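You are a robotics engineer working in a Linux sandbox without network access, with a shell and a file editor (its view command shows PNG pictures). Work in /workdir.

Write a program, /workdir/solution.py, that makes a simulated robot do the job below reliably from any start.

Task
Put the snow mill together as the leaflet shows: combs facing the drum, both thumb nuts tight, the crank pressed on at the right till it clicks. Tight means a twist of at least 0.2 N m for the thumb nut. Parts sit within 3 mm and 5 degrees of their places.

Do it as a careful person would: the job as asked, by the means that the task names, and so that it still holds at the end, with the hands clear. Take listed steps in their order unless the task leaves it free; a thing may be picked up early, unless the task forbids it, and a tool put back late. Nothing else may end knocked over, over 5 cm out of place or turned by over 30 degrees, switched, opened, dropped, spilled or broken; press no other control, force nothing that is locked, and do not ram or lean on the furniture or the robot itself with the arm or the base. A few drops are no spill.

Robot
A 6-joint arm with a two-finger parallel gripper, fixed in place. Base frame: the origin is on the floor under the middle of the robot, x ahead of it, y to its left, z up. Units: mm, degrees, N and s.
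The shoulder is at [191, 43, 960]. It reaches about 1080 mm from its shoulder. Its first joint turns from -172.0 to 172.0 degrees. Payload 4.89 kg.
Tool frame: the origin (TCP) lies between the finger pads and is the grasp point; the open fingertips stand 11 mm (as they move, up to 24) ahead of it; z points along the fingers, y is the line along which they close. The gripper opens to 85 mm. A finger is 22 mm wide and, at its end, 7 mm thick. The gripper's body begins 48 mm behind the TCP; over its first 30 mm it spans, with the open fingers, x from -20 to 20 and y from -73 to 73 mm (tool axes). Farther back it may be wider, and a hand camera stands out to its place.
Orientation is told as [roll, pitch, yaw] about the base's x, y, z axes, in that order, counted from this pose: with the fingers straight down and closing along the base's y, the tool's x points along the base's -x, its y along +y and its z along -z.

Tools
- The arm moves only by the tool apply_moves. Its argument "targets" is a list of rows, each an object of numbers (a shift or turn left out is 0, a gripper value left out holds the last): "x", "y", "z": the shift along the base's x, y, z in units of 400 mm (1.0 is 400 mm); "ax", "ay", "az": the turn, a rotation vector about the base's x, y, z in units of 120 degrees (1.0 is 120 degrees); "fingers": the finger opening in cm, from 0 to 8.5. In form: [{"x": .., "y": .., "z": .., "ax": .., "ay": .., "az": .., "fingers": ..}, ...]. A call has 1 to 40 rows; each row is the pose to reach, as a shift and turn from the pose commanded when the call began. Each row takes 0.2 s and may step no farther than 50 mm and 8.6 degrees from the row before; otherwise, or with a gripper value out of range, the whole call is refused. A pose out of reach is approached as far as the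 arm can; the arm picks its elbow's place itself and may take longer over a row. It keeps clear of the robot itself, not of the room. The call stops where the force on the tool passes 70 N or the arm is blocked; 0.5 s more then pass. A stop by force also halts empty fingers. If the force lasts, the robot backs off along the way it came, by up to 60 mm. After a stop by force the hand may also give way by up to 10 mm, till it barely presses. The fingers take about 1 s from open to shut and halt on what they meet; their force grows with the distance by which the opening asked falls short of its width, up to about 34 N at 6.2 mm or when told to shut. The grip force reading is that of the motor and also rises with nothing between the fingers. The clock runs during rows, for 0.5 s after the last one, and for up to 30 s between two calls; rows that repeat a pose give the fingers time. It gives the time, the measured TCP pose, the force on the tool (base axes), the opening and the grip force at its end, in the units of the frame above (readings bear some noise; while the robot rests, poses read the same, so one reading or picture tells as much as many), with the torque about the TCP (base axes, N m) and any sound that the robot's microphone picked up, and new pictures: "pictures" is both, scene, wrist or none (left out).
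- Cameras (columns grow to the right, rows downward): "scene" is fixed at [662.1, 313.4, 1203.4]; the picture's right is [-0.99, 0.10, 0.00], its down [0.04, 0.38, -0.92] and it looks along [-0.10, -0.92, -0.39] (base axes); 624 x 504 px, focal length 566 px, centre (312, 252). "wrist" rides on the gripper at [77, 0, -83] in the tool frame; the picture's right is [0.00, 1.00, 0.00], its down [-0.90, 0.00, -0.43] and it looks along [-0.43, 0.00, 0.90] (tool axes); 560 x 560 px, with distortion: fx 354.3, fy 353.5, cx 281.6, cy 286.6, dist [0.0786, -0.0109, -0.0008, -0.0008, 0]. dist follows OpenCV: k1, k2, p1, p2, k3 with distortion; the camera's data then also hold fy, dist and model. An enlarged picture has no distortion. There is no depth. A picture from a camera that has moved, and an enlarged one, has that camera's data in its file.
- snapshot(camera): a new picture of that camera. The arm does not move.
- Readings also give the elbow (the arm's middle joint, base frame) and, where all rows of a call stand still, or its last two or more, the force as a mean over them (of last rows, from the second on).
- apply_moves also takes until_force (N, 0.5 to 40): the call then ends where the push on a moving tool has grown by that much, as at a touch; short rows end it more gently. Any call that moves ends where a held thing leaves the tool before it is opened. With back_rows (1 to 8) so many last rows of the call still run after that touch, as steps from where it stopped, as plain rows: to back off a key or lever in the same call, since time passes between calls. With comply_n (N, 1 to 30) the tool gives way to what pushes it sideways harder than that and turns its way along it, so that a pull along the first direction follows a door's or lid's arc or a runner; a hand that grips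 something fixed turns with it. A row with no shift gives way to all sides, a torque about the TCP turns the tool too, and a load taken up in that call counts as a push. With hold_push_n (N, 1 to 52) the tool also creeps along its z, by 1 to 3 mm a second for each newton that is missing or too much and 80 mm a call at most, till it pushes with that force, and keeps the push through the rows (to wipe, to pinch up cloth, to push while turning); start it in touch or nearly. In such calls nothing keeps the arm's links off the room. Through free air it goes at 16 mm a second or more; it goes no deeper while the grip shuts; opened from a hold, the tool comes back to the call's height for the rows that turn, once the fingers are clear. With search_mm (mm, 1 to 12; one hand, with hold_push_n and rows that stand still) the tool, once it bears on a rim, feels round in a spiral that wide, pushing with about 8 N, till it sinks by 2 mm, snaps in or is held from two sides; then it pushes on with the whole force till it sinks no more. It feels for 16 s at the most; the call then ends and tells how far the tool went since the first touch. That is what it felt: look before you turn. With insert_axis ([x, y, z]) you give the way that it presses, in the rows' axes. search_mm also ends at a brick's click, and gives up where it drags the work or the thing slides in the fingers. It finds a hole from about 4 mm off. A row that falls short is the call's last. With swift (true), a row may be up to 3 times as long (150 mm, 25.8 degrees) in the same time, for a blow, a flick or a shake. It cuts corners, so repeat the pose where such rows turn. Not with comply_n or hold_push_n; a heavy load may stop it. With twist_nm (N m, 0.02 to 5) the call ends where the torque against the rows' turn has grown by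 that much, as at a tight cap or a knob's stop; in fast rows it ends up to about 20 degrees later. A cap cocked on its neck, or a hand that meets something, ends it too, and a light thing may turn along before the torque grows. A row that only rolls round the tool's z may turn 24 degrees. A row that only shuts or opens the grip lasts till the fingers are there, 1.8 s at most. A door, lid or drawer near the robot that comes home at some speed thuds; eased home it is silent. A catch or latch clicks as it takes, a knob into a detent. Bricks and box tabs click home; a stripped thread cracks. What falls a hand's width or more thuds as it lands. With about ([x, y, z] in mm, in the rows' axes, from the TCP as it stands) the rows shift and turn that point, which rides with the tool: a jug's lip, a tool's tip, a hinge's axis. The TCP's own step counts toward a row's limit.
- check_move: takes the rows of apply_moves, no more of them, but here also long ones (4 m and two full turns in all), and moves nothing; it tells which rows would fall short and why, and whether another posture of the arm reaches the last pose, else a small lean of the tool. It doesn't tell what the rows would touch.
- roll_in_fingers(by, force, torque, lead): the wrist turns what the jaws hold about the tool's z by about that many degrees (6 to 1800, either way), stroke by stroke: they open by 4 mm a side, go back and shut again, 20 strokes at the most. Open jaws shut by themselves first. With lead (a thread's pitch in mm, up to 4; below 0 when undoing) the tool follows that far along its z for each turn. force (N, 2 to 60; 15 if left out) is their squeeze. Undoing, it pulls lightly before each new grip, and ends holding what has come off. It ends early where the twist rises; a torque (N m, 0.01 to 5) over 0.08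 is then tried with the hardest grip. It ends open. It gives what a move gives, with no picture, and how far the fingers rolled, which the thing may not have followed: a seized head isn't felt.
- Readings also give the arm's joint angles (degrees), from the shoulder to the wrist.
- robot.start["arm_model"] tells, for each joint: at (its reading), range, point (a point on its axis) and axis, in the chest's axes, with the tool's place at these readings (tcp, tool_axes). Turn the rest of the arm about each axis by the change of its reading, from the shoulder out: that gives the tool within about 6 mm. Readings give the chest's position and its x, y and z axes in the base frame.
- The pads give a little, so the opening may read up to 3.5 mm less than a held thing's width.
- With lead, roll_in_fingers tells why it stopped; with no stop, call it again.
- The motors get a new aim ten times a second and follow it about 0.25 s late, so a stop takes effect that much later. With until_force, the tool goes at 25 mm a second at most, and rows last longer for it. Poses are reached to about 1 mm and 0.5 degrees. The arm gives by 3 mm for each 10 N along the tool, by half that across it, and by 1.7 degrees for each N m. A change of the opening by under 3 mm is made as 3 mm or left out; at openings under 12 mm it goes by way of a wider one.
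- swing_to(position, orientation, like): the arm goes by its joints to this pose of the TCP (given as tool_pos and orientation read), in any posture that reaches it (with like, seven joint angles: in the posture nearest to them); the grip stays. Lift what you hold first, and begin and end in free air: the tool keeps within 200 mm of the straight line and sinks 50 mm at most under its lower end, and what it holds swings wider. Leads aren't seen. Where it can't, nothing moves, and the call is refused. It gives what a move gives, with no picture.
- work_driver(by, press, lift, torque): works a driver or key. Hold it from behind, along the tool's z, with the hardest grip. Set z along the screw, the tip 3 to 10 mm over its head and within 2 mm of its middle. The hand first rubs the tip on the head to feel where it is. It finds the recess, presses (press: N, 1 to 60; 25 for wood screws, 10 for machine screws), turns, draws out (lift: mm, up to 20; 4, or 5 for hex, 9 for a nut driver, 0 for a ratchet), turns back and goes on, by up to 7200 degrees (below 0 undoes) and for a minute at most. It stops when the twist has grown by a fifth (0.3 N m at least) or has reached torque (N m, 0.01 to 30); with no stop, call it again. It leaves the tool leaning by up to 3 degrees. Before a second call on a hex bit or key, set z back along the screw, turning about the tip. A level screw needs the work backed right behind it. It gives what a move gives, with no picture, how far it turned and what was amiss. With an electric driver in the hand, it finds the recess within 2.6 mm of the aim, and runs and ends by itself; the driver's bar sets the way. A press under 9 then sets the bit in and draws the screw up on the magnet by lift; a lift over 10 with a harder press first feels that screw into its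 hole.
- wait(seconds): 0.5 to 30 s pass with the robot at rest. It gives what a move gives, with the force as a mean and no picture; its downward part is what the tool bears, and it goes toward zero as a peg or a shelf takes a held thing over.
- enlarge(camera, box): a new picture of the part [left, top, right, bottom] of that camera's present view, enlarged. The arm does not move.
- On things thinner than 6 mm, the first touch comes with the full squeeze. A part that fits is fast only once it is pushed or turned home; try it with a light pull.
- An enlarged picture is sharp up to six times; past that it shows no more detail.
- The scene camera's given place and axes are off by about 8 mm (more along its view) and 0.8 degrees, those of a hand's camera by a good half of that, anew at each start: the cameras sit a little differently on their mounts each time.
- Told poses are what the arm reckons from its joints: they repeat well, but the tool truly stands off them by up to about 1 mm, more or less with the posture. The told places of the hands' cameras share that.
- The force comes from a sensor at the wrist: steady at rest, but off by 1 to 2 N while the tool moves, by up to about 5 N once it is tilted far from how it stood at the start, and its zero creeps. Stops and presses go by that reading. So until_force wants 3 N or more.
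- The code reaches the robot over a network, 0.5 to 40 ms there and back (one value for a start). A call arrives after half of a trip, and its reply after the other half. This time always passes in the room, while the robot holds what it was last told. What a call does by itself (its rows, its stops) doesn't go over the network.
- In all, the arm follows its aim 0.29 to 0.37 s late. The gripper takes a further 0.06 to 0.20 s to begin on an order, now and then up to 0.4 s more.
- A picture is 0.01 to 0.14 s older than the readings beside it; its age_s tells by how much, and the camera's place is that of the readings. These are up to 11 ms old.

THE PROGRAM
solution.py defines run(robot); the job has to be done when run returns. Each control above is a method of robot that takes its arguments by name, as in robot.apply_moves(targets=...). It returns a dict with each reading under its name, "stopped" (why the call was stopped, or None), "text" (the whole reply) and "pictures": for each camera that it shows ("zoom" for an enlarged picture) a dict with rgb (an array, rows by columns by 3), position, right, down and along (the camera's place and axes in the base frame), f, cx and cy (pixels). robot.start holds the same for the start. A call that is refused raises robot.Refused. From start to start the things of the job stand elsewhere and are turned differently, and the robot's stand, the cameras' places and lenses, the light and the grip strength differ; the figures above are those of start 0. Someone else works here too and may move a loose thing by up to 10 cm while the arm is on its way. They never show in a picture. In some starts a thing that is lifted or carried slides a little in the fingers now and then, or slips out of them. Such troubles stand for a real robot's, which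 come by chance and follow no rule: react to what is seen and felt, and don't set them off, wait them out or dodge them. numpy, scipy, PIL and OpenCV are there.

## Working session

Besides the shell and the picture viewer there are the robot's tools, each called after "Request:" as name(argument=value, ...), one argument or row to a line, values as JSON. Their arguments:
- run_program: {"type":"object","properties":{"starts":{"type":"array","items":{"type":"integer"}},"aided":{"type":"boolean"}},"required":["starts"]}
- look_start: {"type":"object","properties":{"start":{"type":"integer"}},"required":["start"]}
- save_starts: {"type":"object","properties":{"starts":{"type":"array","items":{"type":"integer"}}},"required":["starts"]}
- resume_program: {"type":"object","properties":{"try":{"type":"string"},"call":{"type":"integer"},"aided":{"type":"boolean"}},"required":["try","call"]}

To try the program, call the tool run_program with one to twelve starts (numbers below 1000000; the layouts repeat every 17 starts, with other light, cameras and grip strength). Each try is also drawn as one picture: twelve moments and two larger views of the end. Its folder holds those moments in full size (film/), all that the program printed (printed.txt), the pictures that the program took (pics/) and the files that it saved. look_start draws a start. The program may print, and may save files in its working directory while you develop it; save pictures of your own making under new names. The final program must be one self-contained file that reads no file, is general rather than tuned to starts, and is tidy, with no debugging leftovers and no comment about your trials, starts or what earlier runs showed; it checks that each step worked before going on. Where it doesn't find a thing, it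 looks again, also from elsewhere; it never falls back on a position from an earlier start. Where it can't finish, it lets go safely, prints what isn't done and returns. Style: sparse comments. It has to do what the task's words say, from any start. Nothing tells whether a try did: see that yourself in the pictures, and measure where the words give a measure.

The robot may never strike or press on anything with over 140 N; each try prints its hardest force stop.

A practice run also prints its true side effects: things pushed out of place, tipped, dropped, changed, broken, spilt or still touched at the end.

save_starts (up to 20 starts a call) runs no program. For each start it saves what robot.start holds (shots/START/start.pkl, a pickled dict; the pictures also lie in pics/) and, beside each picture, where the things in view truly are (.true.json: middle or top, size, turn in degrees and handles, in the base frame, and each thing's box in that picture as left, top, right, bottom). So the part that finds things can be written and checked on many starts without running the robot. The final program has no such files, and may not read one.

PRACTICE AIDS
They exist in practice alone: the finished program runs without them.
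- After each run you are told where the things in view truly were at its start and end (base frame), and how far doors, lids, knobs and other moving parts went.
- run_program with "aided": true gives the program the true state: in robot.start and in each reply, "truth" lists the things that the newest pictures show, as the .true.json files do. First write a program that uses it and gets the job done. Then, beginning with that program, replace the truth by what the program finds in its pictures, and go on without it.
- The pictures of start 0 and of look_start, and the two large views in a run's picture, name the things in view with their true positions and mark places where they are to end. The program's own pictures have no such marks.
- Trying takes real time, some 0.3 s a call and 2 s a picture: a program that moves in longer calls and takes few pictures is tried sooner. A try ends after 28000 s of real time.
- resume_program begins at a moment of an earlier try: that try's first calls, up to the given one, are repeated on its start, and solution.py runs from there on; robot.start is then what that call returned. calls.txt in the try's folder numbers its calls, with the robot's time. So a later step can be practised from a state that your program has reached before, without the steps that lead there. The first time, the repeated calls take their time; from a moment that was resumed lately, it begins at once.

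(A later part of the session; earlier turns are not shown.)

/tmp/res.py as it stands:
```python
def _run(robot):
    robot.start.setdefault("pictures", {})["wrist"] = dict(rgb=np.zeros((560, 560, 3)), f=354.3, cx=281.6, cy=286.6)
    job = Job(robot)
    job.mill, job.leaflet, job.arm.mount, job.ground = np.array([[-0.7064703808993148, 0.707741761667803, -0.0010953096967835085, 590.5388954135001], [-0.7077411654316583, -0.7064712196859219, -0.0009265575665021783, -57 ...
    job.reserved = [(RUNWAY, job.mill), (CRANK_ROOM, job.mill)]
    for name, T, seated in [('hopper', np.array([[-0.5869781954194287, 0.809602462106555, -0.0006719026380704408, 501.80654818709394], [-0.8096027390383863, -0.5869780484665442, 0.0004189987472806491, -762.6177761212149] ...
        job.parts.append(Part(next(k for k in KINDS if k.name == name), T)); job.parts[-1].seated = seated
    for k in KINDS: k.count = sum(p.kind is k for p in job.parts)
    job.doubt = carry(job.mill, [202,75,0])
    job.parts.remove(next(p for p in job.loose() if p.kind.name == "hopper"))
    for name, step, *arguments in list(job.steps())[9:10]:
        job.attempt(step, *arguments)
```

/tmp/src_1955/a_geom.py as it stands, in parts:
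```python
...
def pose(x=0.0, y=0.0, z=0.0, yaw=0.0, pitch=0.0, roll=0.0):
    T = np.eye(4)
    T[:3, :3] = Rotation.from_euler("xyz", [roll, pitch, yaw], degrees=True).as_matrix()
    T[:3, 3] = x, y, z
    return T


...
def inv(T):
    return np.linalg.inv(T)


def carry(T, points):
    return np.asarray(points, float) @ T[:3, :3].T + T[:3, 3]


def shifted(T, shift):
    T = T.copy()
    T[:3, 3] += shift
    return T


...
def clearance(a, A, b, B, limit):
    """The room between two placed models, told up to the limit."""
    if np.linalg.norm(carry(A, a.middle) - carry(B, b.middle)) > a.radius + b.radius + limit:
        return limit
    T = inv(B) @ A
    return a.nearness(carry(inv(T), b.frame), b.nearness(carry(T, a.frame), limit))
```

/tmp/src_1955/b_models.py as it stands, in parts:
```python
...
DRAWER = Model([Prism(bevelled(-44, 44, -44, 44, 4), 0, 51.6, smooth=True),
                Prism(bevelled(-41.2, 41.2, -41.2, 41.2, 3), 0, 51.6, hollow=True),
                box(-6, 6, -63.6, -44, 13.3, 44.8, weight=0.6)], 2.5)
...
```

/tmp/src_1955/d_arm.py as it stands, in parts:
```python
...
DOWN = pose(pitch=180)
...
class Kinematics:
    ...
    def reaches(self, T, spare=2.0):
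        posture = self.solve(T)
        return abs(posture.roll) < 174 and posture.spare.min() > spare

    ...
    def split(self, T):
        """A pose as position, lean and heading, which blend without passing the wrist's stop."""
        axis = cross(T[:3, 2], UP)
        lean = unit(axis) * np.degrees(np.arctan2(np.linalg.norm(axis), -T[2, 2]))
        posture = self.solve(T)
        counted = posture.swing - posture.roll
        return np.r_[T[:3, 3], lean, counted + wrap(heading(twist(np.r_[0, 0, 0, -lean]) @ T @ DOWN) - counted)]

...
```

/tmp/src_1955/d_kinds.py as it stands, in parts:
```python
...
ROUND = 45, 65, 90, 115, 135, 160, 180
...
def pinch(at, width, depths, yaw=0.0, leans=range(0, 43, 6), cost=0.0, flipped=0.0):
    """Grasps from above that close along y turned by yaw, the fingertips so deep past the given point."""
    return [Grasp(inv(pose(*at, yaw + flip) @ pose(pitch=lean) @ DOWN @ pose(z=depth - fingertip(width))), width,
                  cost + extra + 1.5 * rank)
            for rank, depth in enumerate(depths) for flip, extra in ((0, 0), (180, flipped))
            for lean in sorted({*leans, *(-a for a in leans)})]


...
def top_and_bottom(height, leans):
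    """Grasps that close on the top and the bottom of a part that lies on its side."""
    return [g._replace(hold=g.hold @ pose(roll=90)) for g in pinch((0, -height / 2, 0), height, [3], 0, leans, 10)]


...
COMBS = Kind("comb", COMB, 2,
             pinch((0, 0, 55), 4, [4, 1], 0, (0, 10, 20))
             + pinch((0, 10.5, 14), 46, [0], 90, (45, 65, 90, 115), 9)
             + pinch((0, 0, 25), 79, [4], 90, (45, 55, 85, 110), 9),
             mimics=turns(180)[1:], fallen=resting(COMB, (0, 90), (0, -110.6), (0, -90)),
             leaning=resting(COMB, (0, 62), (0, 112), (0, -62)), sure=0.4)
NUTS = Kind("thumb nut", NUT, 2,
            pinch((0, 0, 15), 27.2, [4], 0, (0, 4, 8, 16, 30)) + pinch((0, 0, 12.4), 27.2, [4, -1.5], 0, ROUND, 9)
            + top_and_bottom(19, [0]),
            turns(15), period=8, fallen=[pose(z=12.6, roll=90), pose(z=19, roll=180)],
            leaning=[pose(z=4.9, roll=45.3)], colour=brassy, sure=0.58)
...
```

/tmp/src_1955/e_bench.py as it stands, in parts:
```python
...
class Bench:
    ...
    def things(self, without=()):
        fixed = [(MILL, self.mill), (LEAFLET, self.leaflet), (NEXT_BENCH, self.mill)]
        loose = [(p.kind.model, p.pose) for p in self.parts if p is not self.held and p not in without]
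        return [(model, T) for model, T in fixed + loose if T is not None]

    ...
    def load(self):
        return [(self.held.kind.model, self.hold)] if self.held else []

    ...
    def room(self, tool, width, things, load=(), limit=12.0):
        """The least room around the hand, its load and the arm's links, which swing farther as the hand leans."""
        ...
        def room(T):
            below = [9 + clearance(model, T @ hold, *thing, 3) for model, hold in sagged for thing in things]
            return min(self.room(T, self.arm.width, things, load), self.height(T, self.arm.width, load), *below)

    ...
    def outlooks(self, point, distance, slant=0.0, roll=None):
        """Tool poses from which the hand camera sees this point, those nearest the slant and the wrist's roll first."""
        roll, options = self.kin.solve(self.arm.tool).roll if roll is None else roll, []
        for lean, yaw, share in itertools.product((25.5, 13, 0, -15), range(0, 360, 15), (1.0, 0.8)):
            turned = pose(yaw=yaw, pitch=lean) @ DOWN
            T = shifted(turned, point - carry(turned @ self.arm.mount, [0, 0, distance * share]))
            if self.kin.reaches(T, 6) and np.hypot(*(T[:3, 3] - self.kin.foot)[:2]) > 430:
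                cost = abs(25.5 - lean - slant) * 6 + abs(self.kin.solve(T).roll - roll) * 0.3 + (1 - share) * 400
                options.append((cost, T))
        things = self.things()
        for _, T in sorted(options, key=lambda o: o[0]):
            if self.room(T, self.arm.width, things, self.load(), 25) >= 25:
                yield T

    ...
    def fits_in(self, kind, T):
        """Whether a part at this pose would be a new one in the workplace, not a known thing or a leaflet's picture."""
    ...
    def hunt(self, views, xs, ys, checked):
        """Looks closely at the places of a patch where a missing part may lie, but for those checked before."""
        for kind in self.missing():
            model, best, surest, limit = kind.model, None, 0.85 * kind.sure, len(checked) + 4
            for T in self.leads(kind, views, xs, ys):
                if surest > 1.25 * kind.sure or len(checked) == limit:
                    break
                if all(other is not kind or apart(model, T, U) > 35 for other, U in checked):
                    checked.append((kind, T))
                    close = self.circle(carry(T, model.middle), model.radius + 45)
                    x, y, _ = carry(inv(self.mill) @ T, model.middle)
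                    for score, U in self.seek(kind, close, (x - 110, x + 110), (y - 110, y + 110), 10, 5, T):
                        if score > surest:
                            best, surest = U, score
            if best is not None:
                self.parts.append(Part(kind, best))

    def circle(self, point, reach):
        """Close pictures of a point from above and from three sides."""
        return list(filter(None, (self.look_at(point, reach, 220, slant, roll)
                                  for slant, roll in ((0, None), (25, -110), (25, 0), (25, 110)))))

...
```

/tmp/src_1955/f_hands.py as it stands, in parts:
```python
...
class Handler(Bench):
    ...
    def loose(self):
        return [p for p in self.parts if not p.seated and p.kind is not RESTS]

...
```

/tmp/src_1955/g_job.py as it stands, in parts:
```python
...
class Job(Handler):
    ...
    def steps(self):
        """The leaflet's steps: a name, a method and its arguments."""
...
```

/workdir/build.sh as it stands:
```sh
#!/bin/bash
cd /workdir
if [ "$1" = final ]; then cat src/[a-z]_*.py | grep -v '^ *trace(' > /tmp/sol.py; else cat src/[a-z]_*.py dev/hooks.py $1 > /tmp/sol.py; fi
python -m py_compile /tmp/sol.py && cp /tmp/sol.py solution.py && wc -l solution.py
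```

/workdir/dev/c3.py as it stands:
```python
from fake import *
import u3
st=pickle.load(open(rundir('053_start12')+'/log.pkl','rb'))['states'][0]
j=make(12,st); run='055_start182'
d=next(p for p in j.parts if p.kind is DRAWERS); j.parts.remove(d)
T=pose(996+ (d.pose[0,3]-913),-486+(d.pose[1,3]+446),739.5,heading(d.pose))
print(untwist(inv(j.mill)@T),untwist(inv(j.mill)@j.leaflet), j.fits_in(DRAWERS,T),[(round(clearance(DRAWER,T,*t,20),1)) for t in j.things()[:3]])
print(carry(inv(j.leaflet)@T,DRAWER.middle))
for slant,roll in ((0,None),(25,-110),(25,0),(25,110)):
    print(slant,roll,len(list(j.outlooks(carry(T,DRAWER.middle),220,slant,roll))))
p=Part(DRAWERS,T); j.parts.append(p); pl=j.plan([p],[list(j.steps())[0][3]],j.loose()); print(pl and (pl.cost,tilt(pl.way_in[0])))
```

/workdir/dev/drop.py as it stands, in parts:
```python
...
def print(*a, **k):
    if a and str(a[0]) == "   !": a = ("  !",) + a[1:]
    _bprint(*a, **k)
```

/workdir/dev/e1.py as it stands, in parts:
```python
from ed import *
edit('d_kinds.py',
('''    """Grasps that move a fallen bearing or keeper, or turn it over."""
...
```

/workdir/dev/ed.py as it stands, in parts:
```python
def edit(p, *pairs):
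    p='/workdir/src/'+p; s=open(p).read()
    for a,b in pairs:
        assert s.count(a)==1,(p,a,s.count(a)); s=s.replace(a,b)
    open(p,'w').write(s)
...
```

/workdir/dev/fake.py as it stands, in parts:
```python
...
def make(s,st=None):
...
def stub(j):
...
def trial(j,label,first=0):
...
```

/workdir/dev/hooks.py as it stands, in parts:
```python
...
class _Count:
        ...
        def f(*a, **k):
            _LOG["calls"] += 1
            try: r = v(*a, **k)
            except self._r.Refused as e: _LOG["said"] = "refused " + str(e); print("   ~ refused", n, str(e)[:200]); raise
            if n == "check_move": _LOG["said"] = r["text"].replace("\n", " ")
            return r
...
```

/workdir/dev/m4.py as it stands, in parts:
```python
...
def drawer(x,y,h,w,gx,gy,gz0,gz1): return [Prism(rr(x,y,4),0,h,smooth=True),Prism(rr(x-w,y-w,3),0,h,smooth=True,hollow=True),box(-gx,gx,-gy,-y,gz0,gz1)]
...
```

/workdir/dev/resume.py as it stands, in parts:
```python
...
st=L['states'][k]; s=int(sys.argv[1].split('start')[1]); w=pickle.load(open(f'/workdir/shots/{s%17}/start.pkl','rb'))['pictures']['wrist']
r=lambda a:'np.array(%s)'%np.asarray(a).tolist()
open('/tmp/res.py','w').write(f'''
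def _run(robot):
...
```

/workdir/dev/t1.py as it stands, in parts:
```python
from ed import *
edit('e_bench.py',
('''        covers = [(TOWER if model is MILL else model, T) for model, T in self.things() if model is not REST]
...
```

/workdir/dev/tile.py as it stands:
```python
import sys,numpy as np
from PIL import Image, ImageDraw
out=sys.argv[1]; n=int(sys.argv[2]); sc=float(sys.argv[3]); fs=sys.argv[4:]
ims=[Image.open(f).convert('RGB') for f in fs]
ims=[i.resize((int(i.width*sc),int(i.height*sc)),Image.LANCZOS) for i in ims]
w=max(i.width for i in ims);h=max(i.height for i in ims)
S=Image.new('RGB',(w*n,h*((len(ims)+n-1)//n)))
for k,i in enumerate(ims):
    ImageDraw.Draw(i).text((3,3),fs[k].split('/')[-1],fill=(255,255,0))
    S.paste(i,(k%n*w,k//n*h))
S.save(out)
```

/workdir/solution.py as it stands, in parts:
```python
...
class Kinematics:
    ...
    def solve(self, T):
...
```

View /workdir/v/t2.png

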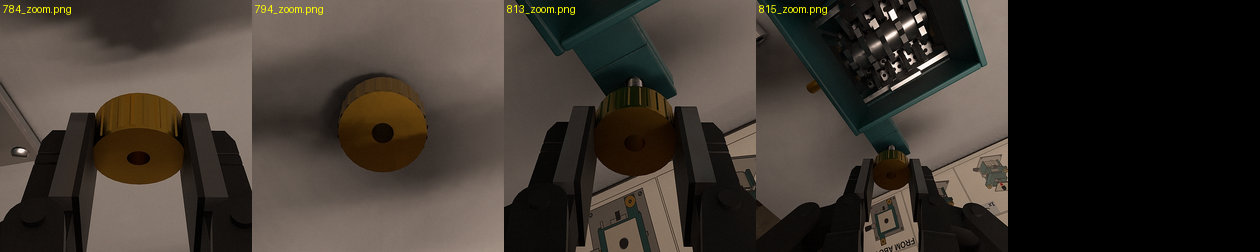

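```bash
cd /workdir/dev; cat >> c3.py <<'E'
j.parts.remove(p); point=carry(T,DRAWER.middle)
for lean in (50,38,25.5,13,0,-15):
  for dist in (220,176):
    out=[]
    for yaw in range(0,360,15):
        turned = pose(yaw=yaw, pitch=lean) @ DOWN
        U = shifted(turned, point - carry(turned @ j.arm.mount, [0, 0, dist]))
        if j.kin.reaches(U,6): out.append((yaw,round(j.room(U,85,j.things(),(),25))))
    print(lean,dist,out)
E
./py c3.py | tail -12;  cd ..; python dev/tile.py v/t2.png 5 0.45 $(for n in 905 910 929 939 955 959 963 969 973 977 982; do ls runs/055_start175/pics/${n}_zoom.png; done) $(ls runs/055_start175/pics/*zoom.png | awk -F/ '{n=$NF+0; if (n>982 && n<1030) print n, $0}' | sort -n | cut -d' ' -f2 | head -9); sed -n 855,905p runs/055_start175/calls.txt | tr '\n' ';'
```

```text
50 220 [(105, 25), (120, 25), (135, 16), (165, -1), (180, 7), (195, 13)]
50 176 [(120, 13), (135, 16), (165, -41), (180, -32), (195, -17)]
38 220 [(120, 25), (135, 25), (165, 25), (180, 25)]
38 176 [(120, 12), (135, 21), (165, 24), (180, 25)]
25.5 220 []
25.5 176 []
13 220 []
13 176 []
0 220 []
0 176 []
-15 220 []
-15 176 []
855 1391.2 s apply_moves;856 1392.0 s apply_moves;857 1395.1 s apply_moves;858 1395.9 s apply_moves;859 1396.7 s apply_moves;860 1397.5 s apply_moves;861 1398.3 s apply_moves;862 1399.9 s apply_moves;863 1401.3 s apply_moves;864 1402.3 s apply_moves;865 1402.5 s check_move;866 1406.1 s apply_moves;867 1407.1 s wait;868 1407.1 s enlarge;869 1409.8 s apply_moves;870 1412.6 s apply_moves;871 1413.8 s apply_moves;872 1415.0 s apply_moves;873 1416.4 s apply_moves;874 1418.1 s check_move;875 1420.5 s apply_moves;876 1422.3 s apply_moves;877 1423.3 s wait;878 1423.3 s enlarge;879 1425.0 s apply_moves;880 1428.2 s apply_moves;881 1431.2 s apply_moves;882 1432.0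 s apply_moves;883 1432.8 s apply_moves;884 1433.5 s apply_moves;885 1434.3 s apply_moves;886 1435.5 s apply_moves;887 1437.1 s apply_moves;888 1438.3 s apply_moves;889 1439.7 s apply_moves;890 1441.3 s apply_moves;891 1441.4 s check_move;892 1445.0 s apply_moves;893 1446.0 s wait;894 1446.0 s enlarge;895 1446.0 s check_move;896 1448.6 s apply_moves;897 1449.6 s wait;898 1449.6 s enlarge;899 1454.3 s check_move;900 1456.3 s apply_moves;901 1457.3 s wait;902 1457.3 s enlarge;903 1457.4 s check_move;904 1462.8 s apply_moves;905 1466.6 s apply_moves;
```

View /workdir/v/t2.png

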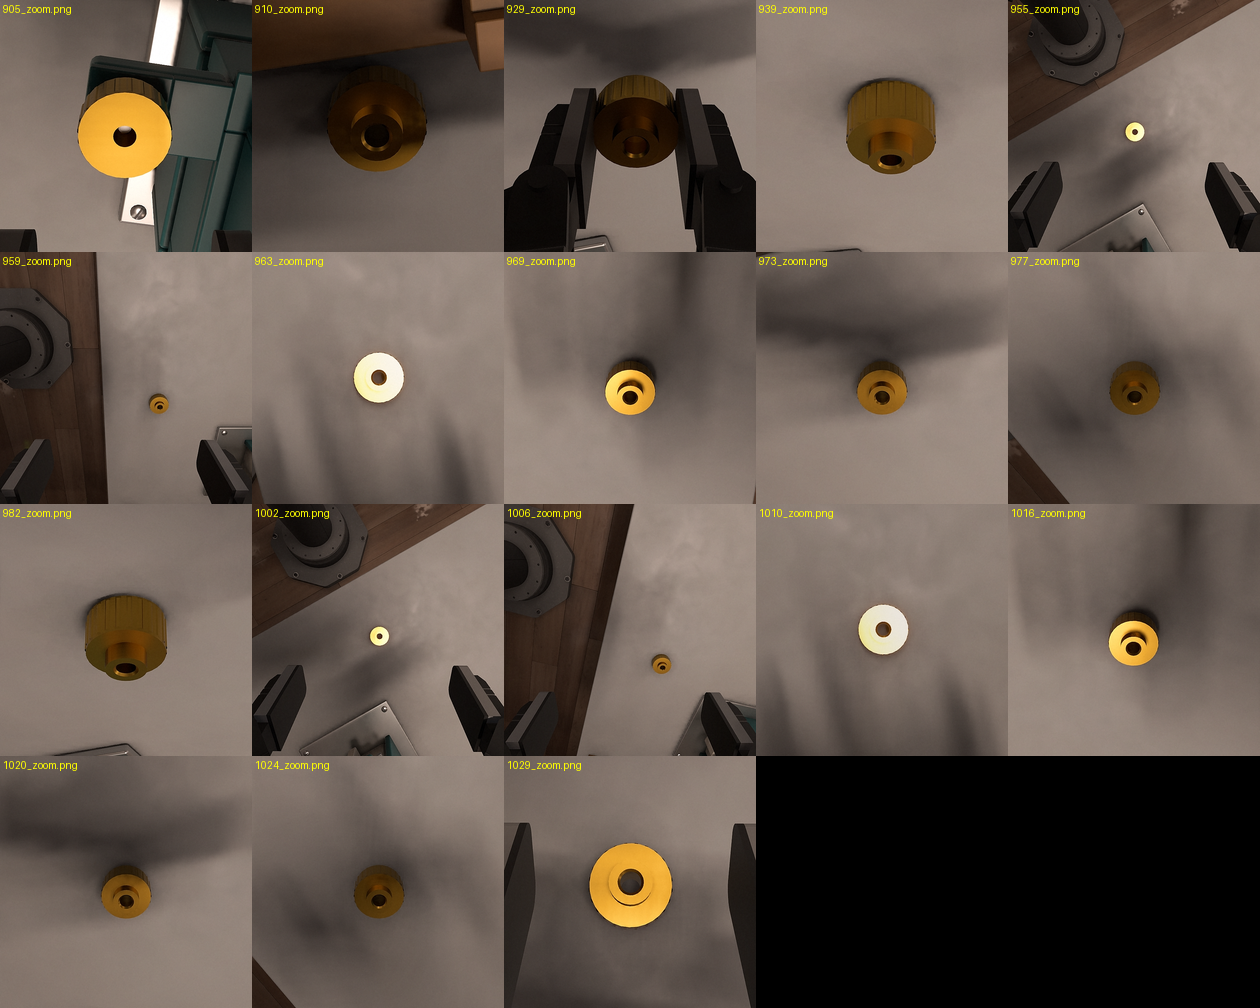

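```bash
cd /workdir/dev; cat > /tmp/e.py <<'E'
from ed import edit
edit('e_bench.py',('''itertools.product((25.5, 13, 0, -15), range(0, 360, 15), (1.0, 0.8))''','''itertools.product((25.5, 13, 0, -15, 40), range(0, 360, 15), (1.0, 0.8))'''),
('''close = self.circle(carry(T, model.middle), model.radius + 45)
''','''close = self.circle(carry(T, model.middle), model.radius + 45) or views
'''))
E
./py /tmp/e.py; cd ..; ./build.sh; python dev/tile.py v/t2.png 6 0.38 $(ls runs/055_start175/pics/*zoom.png | awk -F/ '{n=$NF+0; if (n>1025 && n<1150) print n, $0}' | sort -n | cut -d' ' -f2 | head -12) $(ls runs/055_start175/pics/*zoom.png | awk -F/ '{n=$NF+0; if (n>70 && n<200) print n, $0}' | sort -n | cut -d' ' -f2 | head -18) $(for n in 748 752 756 760 768 774; do ls runs/055_start175/pics/${n}_zoom.png; done)
```

```text
2151 solution.py
```

View /workdir/v/t2.png

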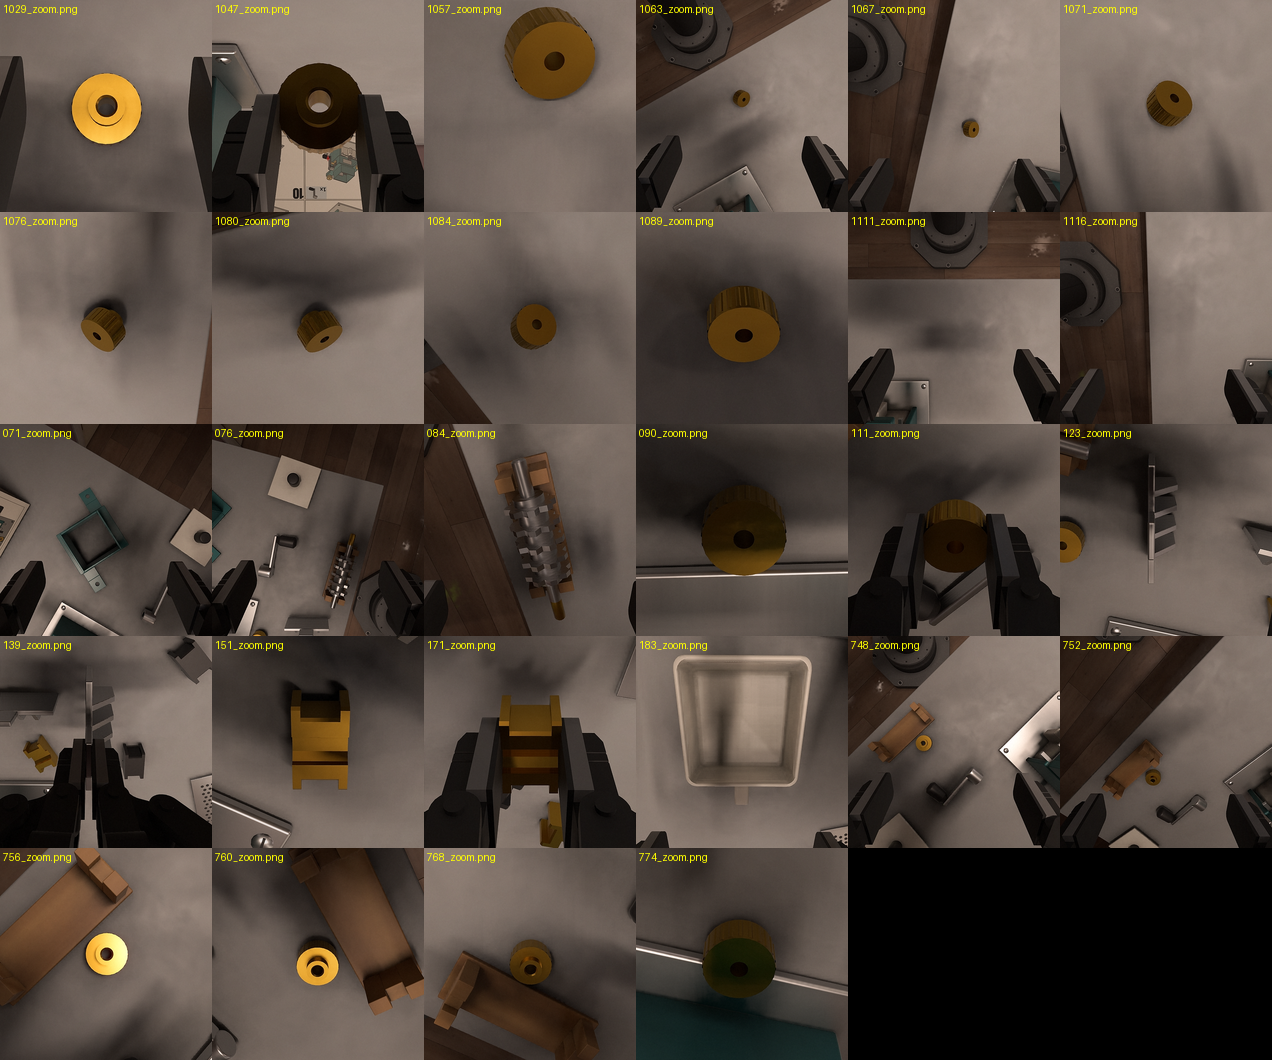

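Request:
run_program(
  starts=[175,182],
)

```text
start 175: the program ran to its end; ended at 1881 s after 1121 calls; force stops 0; side effects: none; picture: runs/056_start175/film.png
truly, at the start (base frame, mm): snow screen middle [611.0, -330.0, 751.0], turned 64.0 degrees; snow drawer middle [622.0, -530.0, 766.0], turned 140.0 degrees; brass bearing middle [501.0, -428.0, 748.0], turned 59.0 degrees; bearing keeper middle [469.0, -372.0, 750.0], turned -132.0 degrees; steel comb middle [345.0, -408.0, 770.0], turned -135.0 degrees; brass bearing middle [397.0, -434.0, 748.0], turned -107.0 degrees; bearing keeper middle [423.0, -270.0, 750.0], turned -89.0 degrees; steel comb middle [268.0, -476.0, 770.0], turned -30.0 degrees; toothed drum middle [157.0, -539.0, 773.0], turned 134.0 degrees; mill hopper middle [353.0, -775.0, 765.0], turned 18.0 degrees; hopper lid middle [152.0, -728.0, 756.0], turned 131.0 degrees; thumb nut middle [505.0, -515.0, 749.0], turned -34.0 degrees; thumb nut middle [363.0, -500.0, 749.0], turned 67.0 degrees; mill crank middle [251.0, -618.0, 751.0], turned -130.0 degrees; drum rest middle [163.0, -532.0, 757.0], turned -136.0 degrees
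truly, at the end (base frame, mm): snow screen middle [440.0, -568.0, 817.0], turned -135.0 degrees; snow drawer middle [441.0, -570.0, 772.0], turned -135.0 degrees; bearing keeper middle [482.0, -543.0, 850.0], turned -135.0 degrees; brass bearing middle [482.0, -543.0, 832.0], turned -135.0 degrees; toothed drum middle [443.0, -582.0, 840.0], turned 135.0 degrees; mill hopper middle [449.0, -576.0, 885.0], turned 45.0 degrees; hopper lid middle [449.0, -576.0, 918.0], turned 135.0 degrees; thumb nut middle [421.0, -494.0, 873.0], turned 11.0 degrees; thumb nut middle [477.0, -658.0, 873.0], turned 15.0 degrees; mill crank middle [386.0, -642.0, 808.0], turned -44.0 degrees; leaflet middle [670.0, -790.0, 873.0], turned -134.0 degrees; drum rest middle [163.0, -532.0, 757.0], turned -136.0 degrees
   ! the arm stopped short: stopped in row 1: the held thing left the tool; the commanded pose is now the measured one (call 91, view 19)
   ! the thumb nut slipped out of the fingers (call 91, view 19)
   ! the arm stopped short: stopped in row 4: the held thing left the tool; the commanded pose is now the measured one (call 136, view 26)
   ! the thumb nut slipped out of the fingers (call 136, view 26)
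   ! the arm stopped short: stopped in row 2: the held thing left the tool; the commanded pose is now the measured one (call 210, view 35)
   ! the comb slipped out of the fingers (call 210, view 35)
   ! the arm stopped short: stopped in row 2: the held thing left the tool; the commanded pose is now the measured one (call 326, view 48)
   ! the screen slipped out of the fingers (call 326, view 48)
cpu 211

start 182: the program ran to its end; ended at 1642 s after 979 calls; force stops 0; side effects: none; picture: runs/056_start182/film.png
truly, at the start (base frame, mm): snow screen middle [809.0, -345.0, 751.0], turned 44.0 degrees; snow drawer middle [913.0, -446.0, 766.0], turned -134.0 degrees; brass bearing middle [861.0, -298.0, 748.0], turned 44.0 degrees; bearing keeper middle [821.0, -541.0, 750.0], turned 11.0 degrees; steel comb middle [562.0, -377.0, 770.0], turned 12.0 degrees; brass bearing middle [777.0, -435.0, 748.0], turned 37.0 degrees; bearing keeper middle [735.0, -476.0, 750.0], turned -128.0 degrees; steel comb middle [505.0, -499.0, 770.0], turned 125.0 degrees; toothed drum middle [350.0, -562.0, 773.0], turned 137.0 degrees; mill hopper middle [576.0, -745.0, 765.0], turned 33.0 degrees; hopper lid middle [362.0, -692.0, 756.0], turned -123.0 degrees; thumb nut middle [641.0, -424.0, 749.0], turned -85.0 degrees; thumb nut middle [580.0, -461.0, 749.0], turned -129.0 degrees; mill crank middle [465.0, -586.0, 751.0], turned -128.0 degrees
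truly, at the end (base frame, mm): snow screen middle [653.0, -567.0, 817.0], turned -135.0 degrees; snow drawer middle [654.0, -569.0, 772.0], turned -135.0 degrees; brass bearing middle [694.0, -544.0, 832.0], turned 45.0 degrees; bearing keeper middle [694.0, -544.0, 850.0], turned 45.0 degrees; toothed drum middle [655.0, -582.0, 840.0], turned 135.0 degrees; mill hopper middle [661.0, -576.0, 885.0], turned 45.0 degrees; hopper lid middle [661.0, -576.0, 918.0], turned -135.0 degrees; thumb nut middle [633.0, -494.0, 873.0], turned -115.0 degrees; thumb nut middle [689.0, -658.0, 873.0], turned -112.0 degrees; mill crank middle [598.0, -642.0, 808.0], turned -45.0 degrees; leaflet middle [856.0, -794.0, 873.0], turned -136.0 degrees
cpu 56
```

```bash
cd /workdir; grep -v "review\|cannot" runs/056_start182/log.txt | sed -n 1,24p | cut -c1-140; python - <<'E'
import glob,json
r='/workdir/runs/055_start175'
pics=sorted(int(f.split('/')[-1].split('_')[0]) for f in glob.glob(r+'/pics/*zoom.png'))
calls=[l.split() for l in open(r+'/calls.txt')]
en=[c for c in calls if c[-1]=='enlarge']
m=dict(zip(pics,en)); print(len(pics),len(en))
for p in (910,929,939,955,982,1002,1029,1047,1057,1063,1089,1111): print(p,m[p], json.load(open(f'{r}/pics/{p}_zoom.json'))['position'],json.load(open(f'{r}/pics/{p}_zoom.json'))['along'])
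for a,b in ((939,955),(982,1002),(1089,1111)):
  print([ (c[0],c[1],c[-1][:5]) for c in calls if c[0].isdigit() and int(m[a][0])<=int(c[0])<=int(m[b][0])])
E
```

```text
CAL [ 661.11 -576.12  739.29    0.08    0.08 -134.93] [-2.2  -0.1  -4.15  0.19  0.1   0.23] 0.81926214662119
  == step 0 call 65 view 17
park thumb nut [-160. -160.    0.    0.    0.    0.] 0.1 0 [ 0.  0. 18.] 27.2
  locate thumb nut 0.79 [-0.06 -0.37 -0.13  0.01  0.   -4.29]
  grip thumb nut 26.8 27.2 [ 0.1 -0.1 -0.3]
  regard [0.49 0.7  0.63 0.56] [-0.29  0.01  0.28 -0.    0.09 -0.  ] [-0.07  0.27 -0.62]
park comb [ 216.  -54.    0.   -0.   -0. -150.] 0.1 0 [ 0.  0. 18.] 4
  locate comb 0.61 [ 0.18 -0.39  0.07 -0.    0.   -0.37]
  grip comb 4.0 4 [ 0.   0.2 -0.4]
  regard [0.34 0.66 0.65 0.56] [-0.15 -0.    0.04 -0.29  0.03 -0.36] [ 0.16  0.28 -2.  ]
fetch drawer 3.5 0 28
  locate drawer 0.78 [-0.3  -0.1  -0.34 -0.    0.    0.1 ]
  grip drawer 12.0 12 [ 0.1  0.1 -0.5]
  regard [0.47 0.63 0.69 0.43] [-2.43 -0.03 -0.25 -0.11 -2.59 -0.05] [-0.23  0.73 -1.45]
  regard [0.47 0.78 0.77 0.38] [ 0.04 -0.07  0.02  0.15  0.07  0.1 ] [ 0.26  0.5  -0.95]
  mill [-0.17 -0.05  0.01 -0.    0.   -0.01] 1.0
  slid 0 0 1.4
  push 35 0.4359381245920742 [2.9 4.  0.8]
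  == step 1 call 165 view 25
fetch screen 1.3 0 27.2
  locate screen 0.73 [ 0.34  0.42 -0.14  0.    0.    0.16]
  grip screen 12.0 11.2 [ 0.1  0.2 -0.5]
  regard [0.47 0.84 0.75 0.66] [-0.02  0.06 -0.28 -0.07 -0.15 -0.03] [-0.15  0.17 -2.26]
  regard [0.47 0.85 0.76 0.69] [-0.04 -0.01  0.02 -0.02  0.11 -0.03] [-0.05 -0.08 -0.93]
164 164
910 ['850', '1384.1', 's', 'enlarge'] [156.2, -485.7, 918.3] [0.2455, -0.3482, -0.9047]
929 ['868', '1407.1', 's', 'enlarge'] [354.3, -283.7, 889.5] [0.2129, -0.3642, -0.9066]
939 ['878', '1423.3', 's', 'enlarge'] [326.5, -235.5, 839.8] [0.4742, -0.8134, -0.3371]
955 ['894', '1446.0', 's', 'enlarge'] [392.3, -347.7, 1044.8] [-0.0011, -0.001, -1.0]
982 ['920', '1498.8', 's', 'enlarge'] [347.9, -234.0, 839.1] [0.3427, -0.874, -0.3445]
1002 ['940', '1525.4', 's', 'enlarge'] [396.3, -357.8, 1045.5] [-0.003, 0.0043, -1.0]
1029 ['966', '1580.7', 's', 'enlarge'] [418.8, -380.5, 946.0] [-0.2687, 0.2073, -0.9407]
1047 ['984', '1604.1', 's', 'enlarge'] [314.8, -271.6, 815.2] [0.6701, -0.6628, -0.3342]
1057 ['994', '1623.2', 's', 'enlarge'] [447.6, -355.8, 948.6] [-0.4077, 0.0612, -0.911]
1063 ['999', '1627.0', 's', 'enlarge'] [400.1, -357.3, 1044.6] [0.0002, 0.0053, -1.0]
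1089 ['1025', '1678.7', 's', 'enlarge'] [414.9, -327.1, 950.8] [-0.3065, -0.0495, -0.9506]
1111 ['1047', '1704.4', 's', 'enlarge'] [389.0, -345.6, 1045.5] [0.0009, -0.0017, -1.0]
[('878', '1423.3', 'enlar'), ('879', '1425.0', 'apply'), ('880', '1428.2', 'apply'), ('881', '1431.2', 'apply'), ('882', '1432.0', 'apply'), ('883', '1432.8', 'apply'), ('884', '1433.5', 'apply'), ('885', '1434.3', 'apply'), ('886', '1435.5', 'apply'), ('887', '1437.1', 'apply'), ('888', '1438.3', 'apply'), ('889', '1439.7', 'apply'), ('890', '1441.3', 'apply'), ('891', '1441.4', 'check'), ('892', '1445.0', 'apply'), ('893', '1446.0', 'wait'), ('894', '1446.0', 'enlar')]
[('920', '1498.8', 'enlar'), ('921', '1500.5', 'apply'), ('922', '1503.7', 'apply'), ('923', '1504.5', 'apply'), ('924', '1505.2', 'apply'), ('925', '1506.0', 'apply'), ('926', '1506.8', 'apply'), ('927', '1510.0', 'apply'), ('928', '1510.8', 'apply'), ('929', '1511.6', 'apply'), ('930', '1512.4', 'apply'), ('931', '1513.2', 'apply'), ('932', '1514.8', 'apply'), ('933', '1516.4', 'apply'), ('934', '1517.6', 'apply'), ('935', '1519.0', 'apply'), ('936', '1520.6', 'apply'), ('937', '1520.6', 'check'), ('938', '1524.4', 'apply'), ('939', '1525.4', 'wait'), ('940', '1525.4', 'enlar')]
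[('1025', '1678.7', 'enlar'), ('1026', '1680.5', 'apply'), ('1027', '1683.7', 'apply'), ('1028', '1684.5', 'apply'), ('1029', '1685.3', 'apply'), ('1030', '1686.1', 'apply'), ('1031', '1686.9', 'apply'), ('1032', '1689.9', 'apply'), ('1033', '1690.7', 'apply'), ('1034', '1691.5', 'apply'), ('1035', '1692.2', 'apply'), ('1036', '1693.0', 'apply'), ('1037', '1694.6', 'apply'), ('1038', '1695.8', 'apply'), ('1039', '1696.8', 'apply'), ('1040', '1697.3', 'check'), ('1041', '1697.8', 'apply'), ('1042', '1699.4', 'apply'), ('1043', '1701.4', 'apply'), ('1044', '1701.4', 'check'), ('1045', '1703.4', 'apply'), ('1046', '1704.4', 'wait'), ('1047', '1704.4', 'enlar')]
```

```bash
cd /workdir/dev; grep -n "^NUT\b" -A2 ../src/b_models.py; cat > /tmp/e.py <<'E'
from ed import edit
edit('d_kinds.py',('''pinch((0, 0, 12.4), 27.2, [4, -1.5], 0, ROUND, 9)
            + top_and_bottom(19, [0]),''','''pinch((0, 0, 12.4), 27.2, [4], 0, ROUND, 9)
            + pinch((0, 0, 6.5), 27.2, [5.5], 0, (135, 160), 9) + top_and_bottom(19, [0]),'''))
E
./py /tmp/e.py; timeout 200 ./py fallen.py 0 16 "thumb nut" | cut -c1-200; python - <<'E'
import glob,json
r='/workdir/runs/055_start182'
pics=sorted(int(f.split('/')[-1].split('_')[0]) for f in glob.glob(r+'/pics/*zoom.png'))
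en=[l.split() for l in open(r+'/calls.txt') if l.split()[-1]=='enlarge']
print(dict(zip(pics,en))[156])
E
./py resume.py 056_start182 0 0; python - <<'E'
s=open('/tmp/res.py').read()
s=s.replace("    for name, step, *arguments in",'''    drawer = next(p for p in job.loose() if p.kind.name == "drawer")
    job.doubt = drawer.pose[:3, 3]; job.parts.remove(drawer)
    min((p for p in job.loose() if p.kind is NUTS), key=lambda p: np.hypot(p.pose[0, 3] - 580, p.pose[1, 3] + 461)).pose = pose(660, -349, 739.4)
    min((p for p in job.loose() if p.kind is COMBS), key=lambda p: np.hypot(p.pose[0, 3] - 505, p.pose[1, 3] + 499)).pose = job.mill @ pose(216, -54, 0, -150)
    for name, step, *arguments in''')
open('/tmp/res.py','w').write(s)
E
/workdir/build.sh /tmp/res.py
```

```text
86:NUT = Model([rod(13.6, 5.8, 19), rod(8, 0, 5.8, weight=0), rod(3.3, 0, 19, hollow=True, weight=2)], 1.0)
87-LID = Model([box(-41, 41, -41, 41, 8.4, 11), box(-35, 35, -35, 35, 0, 8.4, weight=0.3),
88-             rod(10.8, 11, 31.5, weight=0.5)], 2.5)
0/0 thumb nut att1 [ -66. -164.] 6 s; park thumb nut ; park thumb nut 
1/1 thumb nut att1 [-89.  20.] 8 s; park thumb nut ; park thumb nut 
2/2 thumb nut att1 [-129. -126.] 6 s; park thumb nut ; park thumb nut 
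4/3 thumb nut att1 [ -62. -153.] 7 s; park thumb nut ; park thumb nut 
6/4 thumb nut att0 [ -40. -132.] 4 s; park thumb nut 
7/5 thumb nut att1 [155.  -5.] 8 s; park thumb nut ; park thumb nut 
9/6 thumb nut att1 [121.  11.] 8 s; park thumb nut ; park thumb nut 
10/7 thumb nut att1 [-92. -81.] 7 s; park thumb nut ; park thumb nut 
11/8 thumb nut att1 [-178. -120.] 6 s; park thumb nut ; park thumb nut 
13/9 thumb nut att0 [-137.   18.] 4 s; park thumb nut 
14/10 thumb nut att1 [-108.   32.] 8 s; park thumb nut ; park thumb nut 
16/11 thumb nut att0 [-98. -90.] 12 s; park thumb nut ; park thumb nut 
0/12 thumb nut att0 [ -64. -104.] 4 s; park thumb nut 
1/13 thumb nut att1 [-108.   -8.] 8 s; park thumb nut ; park thumb nut 
2/14 thumb nut att0 [-170. -143.] 4 s; park thumb nut 
4/15 thumb nut att1 [-152. -228.] 5 s; park thumb nut ; park thumb nut 
['131', '192.7', 's', 'enlarge']
2162 solution.py
resume at call 65
2166 solution.py
```

Request:
resume_program(
  try="055_start182",
  call=131,
)

```text
start 182: the program ran to its end; ended at 366 s after 75 calls; force stops 0; side effects: none; picture: runs/057_start182/film.png
truly, at the start (base frame, mm): snow screen middle [809.0, -345.0, 751.0], turned 44.0 degrees; snow drawer middle [913.0, -446.0, 766.0], turned -134.0 degrees; brass bearing middle [861.0, -298.0, 748.0], turned 44.0 degrees; bearing keeper middle [821.0, -541.0, 750.0], turned 11.0 degrees; steel comb middle [562.0, -377.0, 770.0], turned 12.0 degrees; brass bearing middle [777.0, -435.0, 748.0], turned 37.0 degrees; bearing keeper middle [735.0, -476.0, 750.0], turned -128.0 degrees; steel comb middle [505.0, -499.0, 770.0], turned 125.0 degrees; toothed drum middle [350.0, -562.0, 773.0], turned 137.0 degrees; mill hopper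 middle [576.0, -745.0, 765.0], turned 33.0 degrees; hopper lid middle [362.0, -692.0, 756.0], turned -123.0 degrees; thumb nut middle [641.0, -424.0, 749.0], turned -85.0 degrees; thumb nut middle [580.0, -461.0, 749.0], turned -129.0 degrees; mill crank middle [465.0, -586.0, 751.0], turned -128.0 degrees
truly, at the end (base frame, mm): snow screen middle [809.0, -345.0, 751.0], turned 44.0 degrees; snow drawer middle [654.0, -569.0, 772.0], turned -135.0 degrees; brass bearing middle [861.0, -298.0, 748.0], turned 44.0 degrees; bearing keeper middle [821.0, -541.0, 750.0], turned 11.0 degrees; steel comb middle [562.0, -377.0, 770.0], turned 12.0 degrees; brass bearing middle [777.0, -435.0, 748.0], turned 37.0 degrees; bearing keeper middle [735.0, -476.0, 750.0], turned -128.0 degrees; steel comb middle [463.0, -689.0, 770.0], turned 75.0 degrees; toothed drum middle [350.0, -562.0, 773.0], turned 137.0 degrees; mill hopper middle [576.0, -745.0, 765.0], turned 33.0 degrees; hopper lid middle [362.0, -692.0, 756.0], turned -123.0 degrees; thumb nut middle [641.0, -424.0, 749.0], turned -85.0 degrees; thumb nut middle [660.0, -349.0, 749.0], turned -113.0 degrees; mill crank middle [465.0, -586.0, 751.0], turned -128.0 degrees; drum rest middle [355.0, -554.0, 757.0], turned -133.0 degrees; leaflet middle [856.0, -794.0, 873.0], turned -136.0 degrees
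cpu 34
```

```bash
cd /workdir/dev; cat > moved.py <<'E'
# planner test: a part has been moved by up to 10 cm before it is fetched
from fake import *
import multiprocessing as mp
ALL={}
for r in sorted(glob.glob('/workdir/runs/0[45][1568]_*')):
    try: st=pickle.load(open(r+'/log.pkl','rb'))['states']
    except Exception: continue
    if len(st)>=14 and len(st[0]['parts'])==15 and '041' not in r: ALL[int(r.split('start')[1])%17]=st
STEP=['drawer','screen','bearing','bearing','comb','comb','drum','keeper','keeper','hopper','thumb nut','thumb nut','crank','lid']
def one(seed):
    s=sorted(ALL)[seed%len(ALL)]; rng=np.random.default_rng(seed); st=ALL[s]
    k=int(rng.choice([0,0,0,1,1,3,3,5,8,8,9,9,11,12,13])); name=STEP[k]
    j=stub(make(s,st[k])); part=[p for p in j.loose() if p.kind.name==name][0]; kind=part.kind
    for n in range(100):
        a=rng.uniform(0,6.283); T=shifted(part.pose,rng.uniform(70,100)*np.array([np.cos(a),np.sin(a),0]))
        xy=carry(inv(j.mill)@T,kind.model.middle)[:2]
        if all(clearance(kind.model,T,*t,9)>8 for t in j.things([part])) and xy[1]>-270 and xy[0]<370 and carry(inv(j.leaflet)@T,kind.model.middle)[1]<(-20 if abs(xy[0])<260 else 99): break
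    else: return True
    j.parts.remove(part); fits=j.fits_in(kind,T); p=carry(T,kind.model.middle)
    outs=len(list(itertools.islice(j.outlooks(p,220),2)))
    j.parts.append(part); part.pose=T; steps=list(j.steps()); j.steps=lambda:steps[:k+1]
    j.offset=lambda *a,**k: np.eye(4)
    return trial(j,f'{s}/{seed} {name} {xy.round()} {"" if fits else "NOFIT"} {"" if outs else "NOLOOK"}',k)
if __name__=='__main__':
    print(sorted(ALL))
    with mp.Pool(int(sys.argv[3])) as P: print(np.mean(P.map(one,range(int(sys.argv[1]),int(sys.argv[2])),1)))
E
(timeout 560 ./py moved.py 0 200 2 > /tmp/moved.txt 2>&1 &)
./py resume.py 056_start175 11 11; python - <<'E'
s=open('/tmp/res.py').read()
s=s.replace("    for name, step, *arguments in",'''    job.doubt = np.array([392, -348, 750.]); job.parts.remove(next(p for p in job.loose() if p.kind is NUTS))
    for name, step, *arguments in''')
open('/tmp/res.py','w').write(s)
E
/workdir/build.sh /tmp/res.py
```

```text
2162 solution.py
resume at call 868
2163 solution.py
```

Request:
resume_program(
  try="055_start175",
  call=878,
)

```text
start 175: the program ran to its end; ended at 1918 s after 245 calls; force stops 0; side effects: none; picture: runs/058_start175/film.png
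truly, at the start (base frame, mm): snow screen middle [611.0, -330.0, 751.0], turned 64.0 degrees; snow drawer middle [622.0, -530.0, 766.0], turned 140.0 degrees; brass bearing middle [501.0, -428.0, 748.0], turned 59.0 degrees; bearing keeper middle [469.0, -372.0, 750.0], turned -132.0 degrees; steel comb middle [345.0, -408.0, 770.0], turned -135.0 degrees; brass bearing middle [397.0, -434.0, 748.0], turned -107.0 degrees; bearing keeper middle [423.0, -270.0, 750.0], turned -89.0 degrees; steel comb middle [268.0, -476.0, 770.0], turned -30.0 degrees; toothed drum middle [157.0, -539.0, 773.0], turned 134.0 degrees; mill hopper middle [353.0, -775.0, 765.0], turned 18.0 degrees; hopper lid middle [152.0, -728.0, 756.0], turned 131.0 degrees; thumb nut middle [505.0, -515.0, 749.0], turned -34.0 degrees; thumb nut middle [363.0, -500.0, 749.0], turned 67.0 degrees; mill crank middle [251.0, -618.0, 751.0], turned -130.0 degrees; drum rest middle [163.0, -532.0, 757.0], turned -136.0 degrees
truly, at the end (base frame, mm): snow screen middle [440.0, -568.0, 817.0], turned -135.0 degrees; snow drawer middle [442.0, -569.0, 772.0], turned -135.0 degrees; brass bearing middle [482.0, -544.0, 832.0], turned -135.0 degrees; bearing keeper middle [482.0, -544.0, 850.0], turned -135.0 degrees; steel comb middle [465.0, -593.0, 848.0], turned 45.0 degrees; steel comb middle [432.0, -560.0, 848.0], turned -135.0 degrees; toothed drum middle [442.0, -583.0, 840.0], turned 135.0 degrees; mill hopper middle [448.0, -576.0, 885.0], turned 45.0 degrees; hopper lid middle [152.0, -728.0, 756.0], turned 131.0 degrees; thumb nut middle [477.0, -658.0, 873.0], turned -14.0 degrees; thumb nut middle [421.0, -494.0, 873.0], turned -150.0 degrees; mill crank middle [251.0, -618.0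, 751.0], turned -130.0 degrees; drum rest middle [163.0, -533.0, 757.0], turned -136.0 degrees; leaflet middle [670.0, -790.0, 873.0], turned -134.0 degrees
   ! the arm stopped short: stopped in row 2: the held thing left the tool; the commanded pose is now the measured one (call 101, view 11)
   ! the thumb nut slipped out of the fingers (call 101, view 11)
cpu 43
```

```bash
cd /workdir; grep -v "review\|cannot\|stroke" runs/058_start175/log.txt | cut -c1-150; grep -c . /tmp/moved.txt; grep "FAIL\|NO" /tmp/moved.txt | cut -c1-220; tail -1 /tmp/moved.txt
```

```text
  == step 0 call 0 view 0
  clumps [array([-122., -202.,    0.])]
park thumb nut [-120. -190.   13.   90.    0.    0.] 24.0 45 [ 0.  0. 18.] 27.2
  locate thumb nut 0.82 [ 0.31  0.47  0.1   0.   -0.    1.67]
  grip thumb nut 25.2 27.2 [1.1 0.7 1.8]
  regard [0.49 0.71 0.67 0.58] [-1.38  0.03  0.4  -0.04 -0.13  0.03] [ 0.31  0.81 -0.93]
park thumb nut [-120. -200.    0.    0.    0.    0.] 24.0 45 [ 0.  0. 18.] 27.2
  locate thumb nut 0.8 [-0.81 -0.27  0.09  0.    0.16  0.  ]
  grip thumb nut 24.8 27.2 [0.  0.9 1.6]
  regard [0.49 1.01 0.9  0.83] [-0.71  0.05  0.56  0.01  1.22  0.01] [ 0.19 -0.1  -0.76]
fetch thumb nut 0.1 0 43.2
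  locate thumb nut 0.8 [ 0.53  0.12 -0.11  0.01  0.01 -4.28]
  grip thumb nut 26.8 27.2 [0.9 0.8 1. ]
   ~ 1584.3 101 {'stopped': 'stopped in row 2: the held thing left the tool; the commanded pose is now the measured one'}
   ! the arm stopped short: stopped in row 2: the held thing left the tool; the commanded pose is now the measured one (call 101, view 11)
   ! the thumb nut slipped out of the fingers (call 101, view 11)
  clumps [array([-122., -201.,    0.])]
fetch thumb nut 0.0 0 43.2
  locate thumb nut 0.8 [-0.13  0.18 -0.11  0.   -0.    4.84]
  grip thumb nut 25.2 27.2 [0.1 0.6 0.4]
  regard [0.49 0.77 0.69 0.61] [-1.42 -0.01 -0.13  0.01  0.75  0.  ] [ 0.36  1.33 -0.17]
  mill [-0.25  0.14  0.07 -0.    0.    0.12] 0.81
  lower [0. 0.] [ 0.35  0.35  7.13  0.01 -0.08 -0.21]
  span 150 -160 7.199452301495171
   ~ 1894.1 232 {'stopped': 'stopped in row 18: the torque grew by the amount asked; the commanded pose is now the measured one'}
   ~ 1912.5 240 {'stopped': 'stopped in row 28: the torque grew by the amount asked; the commanded pose is now the measured one'}
  confirm thumb nut [ 0.1   0.31  0.05 -0.21 -0.14  0.05] 0.92 0.85
cpu 43
202
16/84 keeper [-285.  224.] NOFIT  65 s; FAIL left keeper Failed('no way to bring the keeper to the mill') ['drop_in', 'fetch', 'arrange']
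9/111 comb [-156. -231.]  NOLOOK 0 s; 
9/145 comb [-157. -256.]  NOLOOK 0 s; 
9/162 comb [-143. -264.]  NOLOOK 0 s; 
9/196 screen [-196. -253.]  NOLOOK 1 s; 
0.995
```

```bash
cd /workdir/dev; cat > /tmp/e.py <<'E'
from ed import edit
edit('e_bench.py',('''            if self.kin.reaches(T, 6) and np.hypot(*(T[:3, 3] - self.kin.foot)[:2]) > 430:
                cost = abs(25.5 - lean - slant) * 6 + abs(self.kin.solve(T).roll - roll) * 0.3 + (1 - share) * 400
                options.append((cost, T))
''','''            radius = np.hypot(*(T[:3, 3] - self.kin.foot)[:2])
            if self.kin.reaches(T, 6) and radius > 320:
                cost = abs(25.5 - lean - slant) * 6 + abs(self.kin.solve(T).roll - roll) * 0.3 + (1 - share) * 400
                options.append((cost + (1000 - radius) * (radius < 430), T))
'''))
E
./py /tmp/e.py; cat > c4.py <<'E'
from moved import *
for s in sorted(ALL):
    j=stub(make(s,ALL[s][0])); bad=[]
    for x in range(-420,380,80):
        for y in range(-270,200,75):
            p=carry(j.mill,[x,y,10])
            if j.kin.reaches(shifted(DOWN,p)) and not list(itertools.islice(j.outlooks(p,220),1)): bad.append((x,y))
    print(s,bad,flush=True)
E
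timeout 100 ./py c4.py; cd ..; ./build.sh final; awk 'length>120' solution.py | wc -l; grep -n "trace\|print(\|_tb\|open(" solution.py; rm -rf /tmp/src_2105; cp -r src /tmp/src_2105
```

```text
0 [(-20, -45), (-20, 30)]
1 [(-20, -45), (-20, 30)]
2 [(-20, -45), (-20, 30), (60, 180)]
3 [(-20, -45), (-20, 30)]
4 [(-20, -45), (-20, 30)]
5 [(-20, -45), (-20, 30)]
6 [(-20, -45), (-20, 30)]
7 [(-20, -45), (-20, 30), (60, 105)]
8 [(-20, -45), (-20, 30), (60, 105)]
9 [(-20, -45), (-20, 30)]
10 [(-20, -45), (-20, 30)]
11 [(-20, -45), (-20, 30)]
12 [(-20, -45), (-20, 30)]
13 [(-20, -45), (-20, 30)]
14 [(-20, -45), (-20, 30)]
15 [(-20, -45), (-20, 30)]
16 [(-20, -45), (-20, 30)]
2056 solution.py
0
2043:                print("While withdrawing:", failure)
2055:        print(f"Stopped: {failure}. Not fitted:", ", ".join(name for name, *_ in to_do))
```

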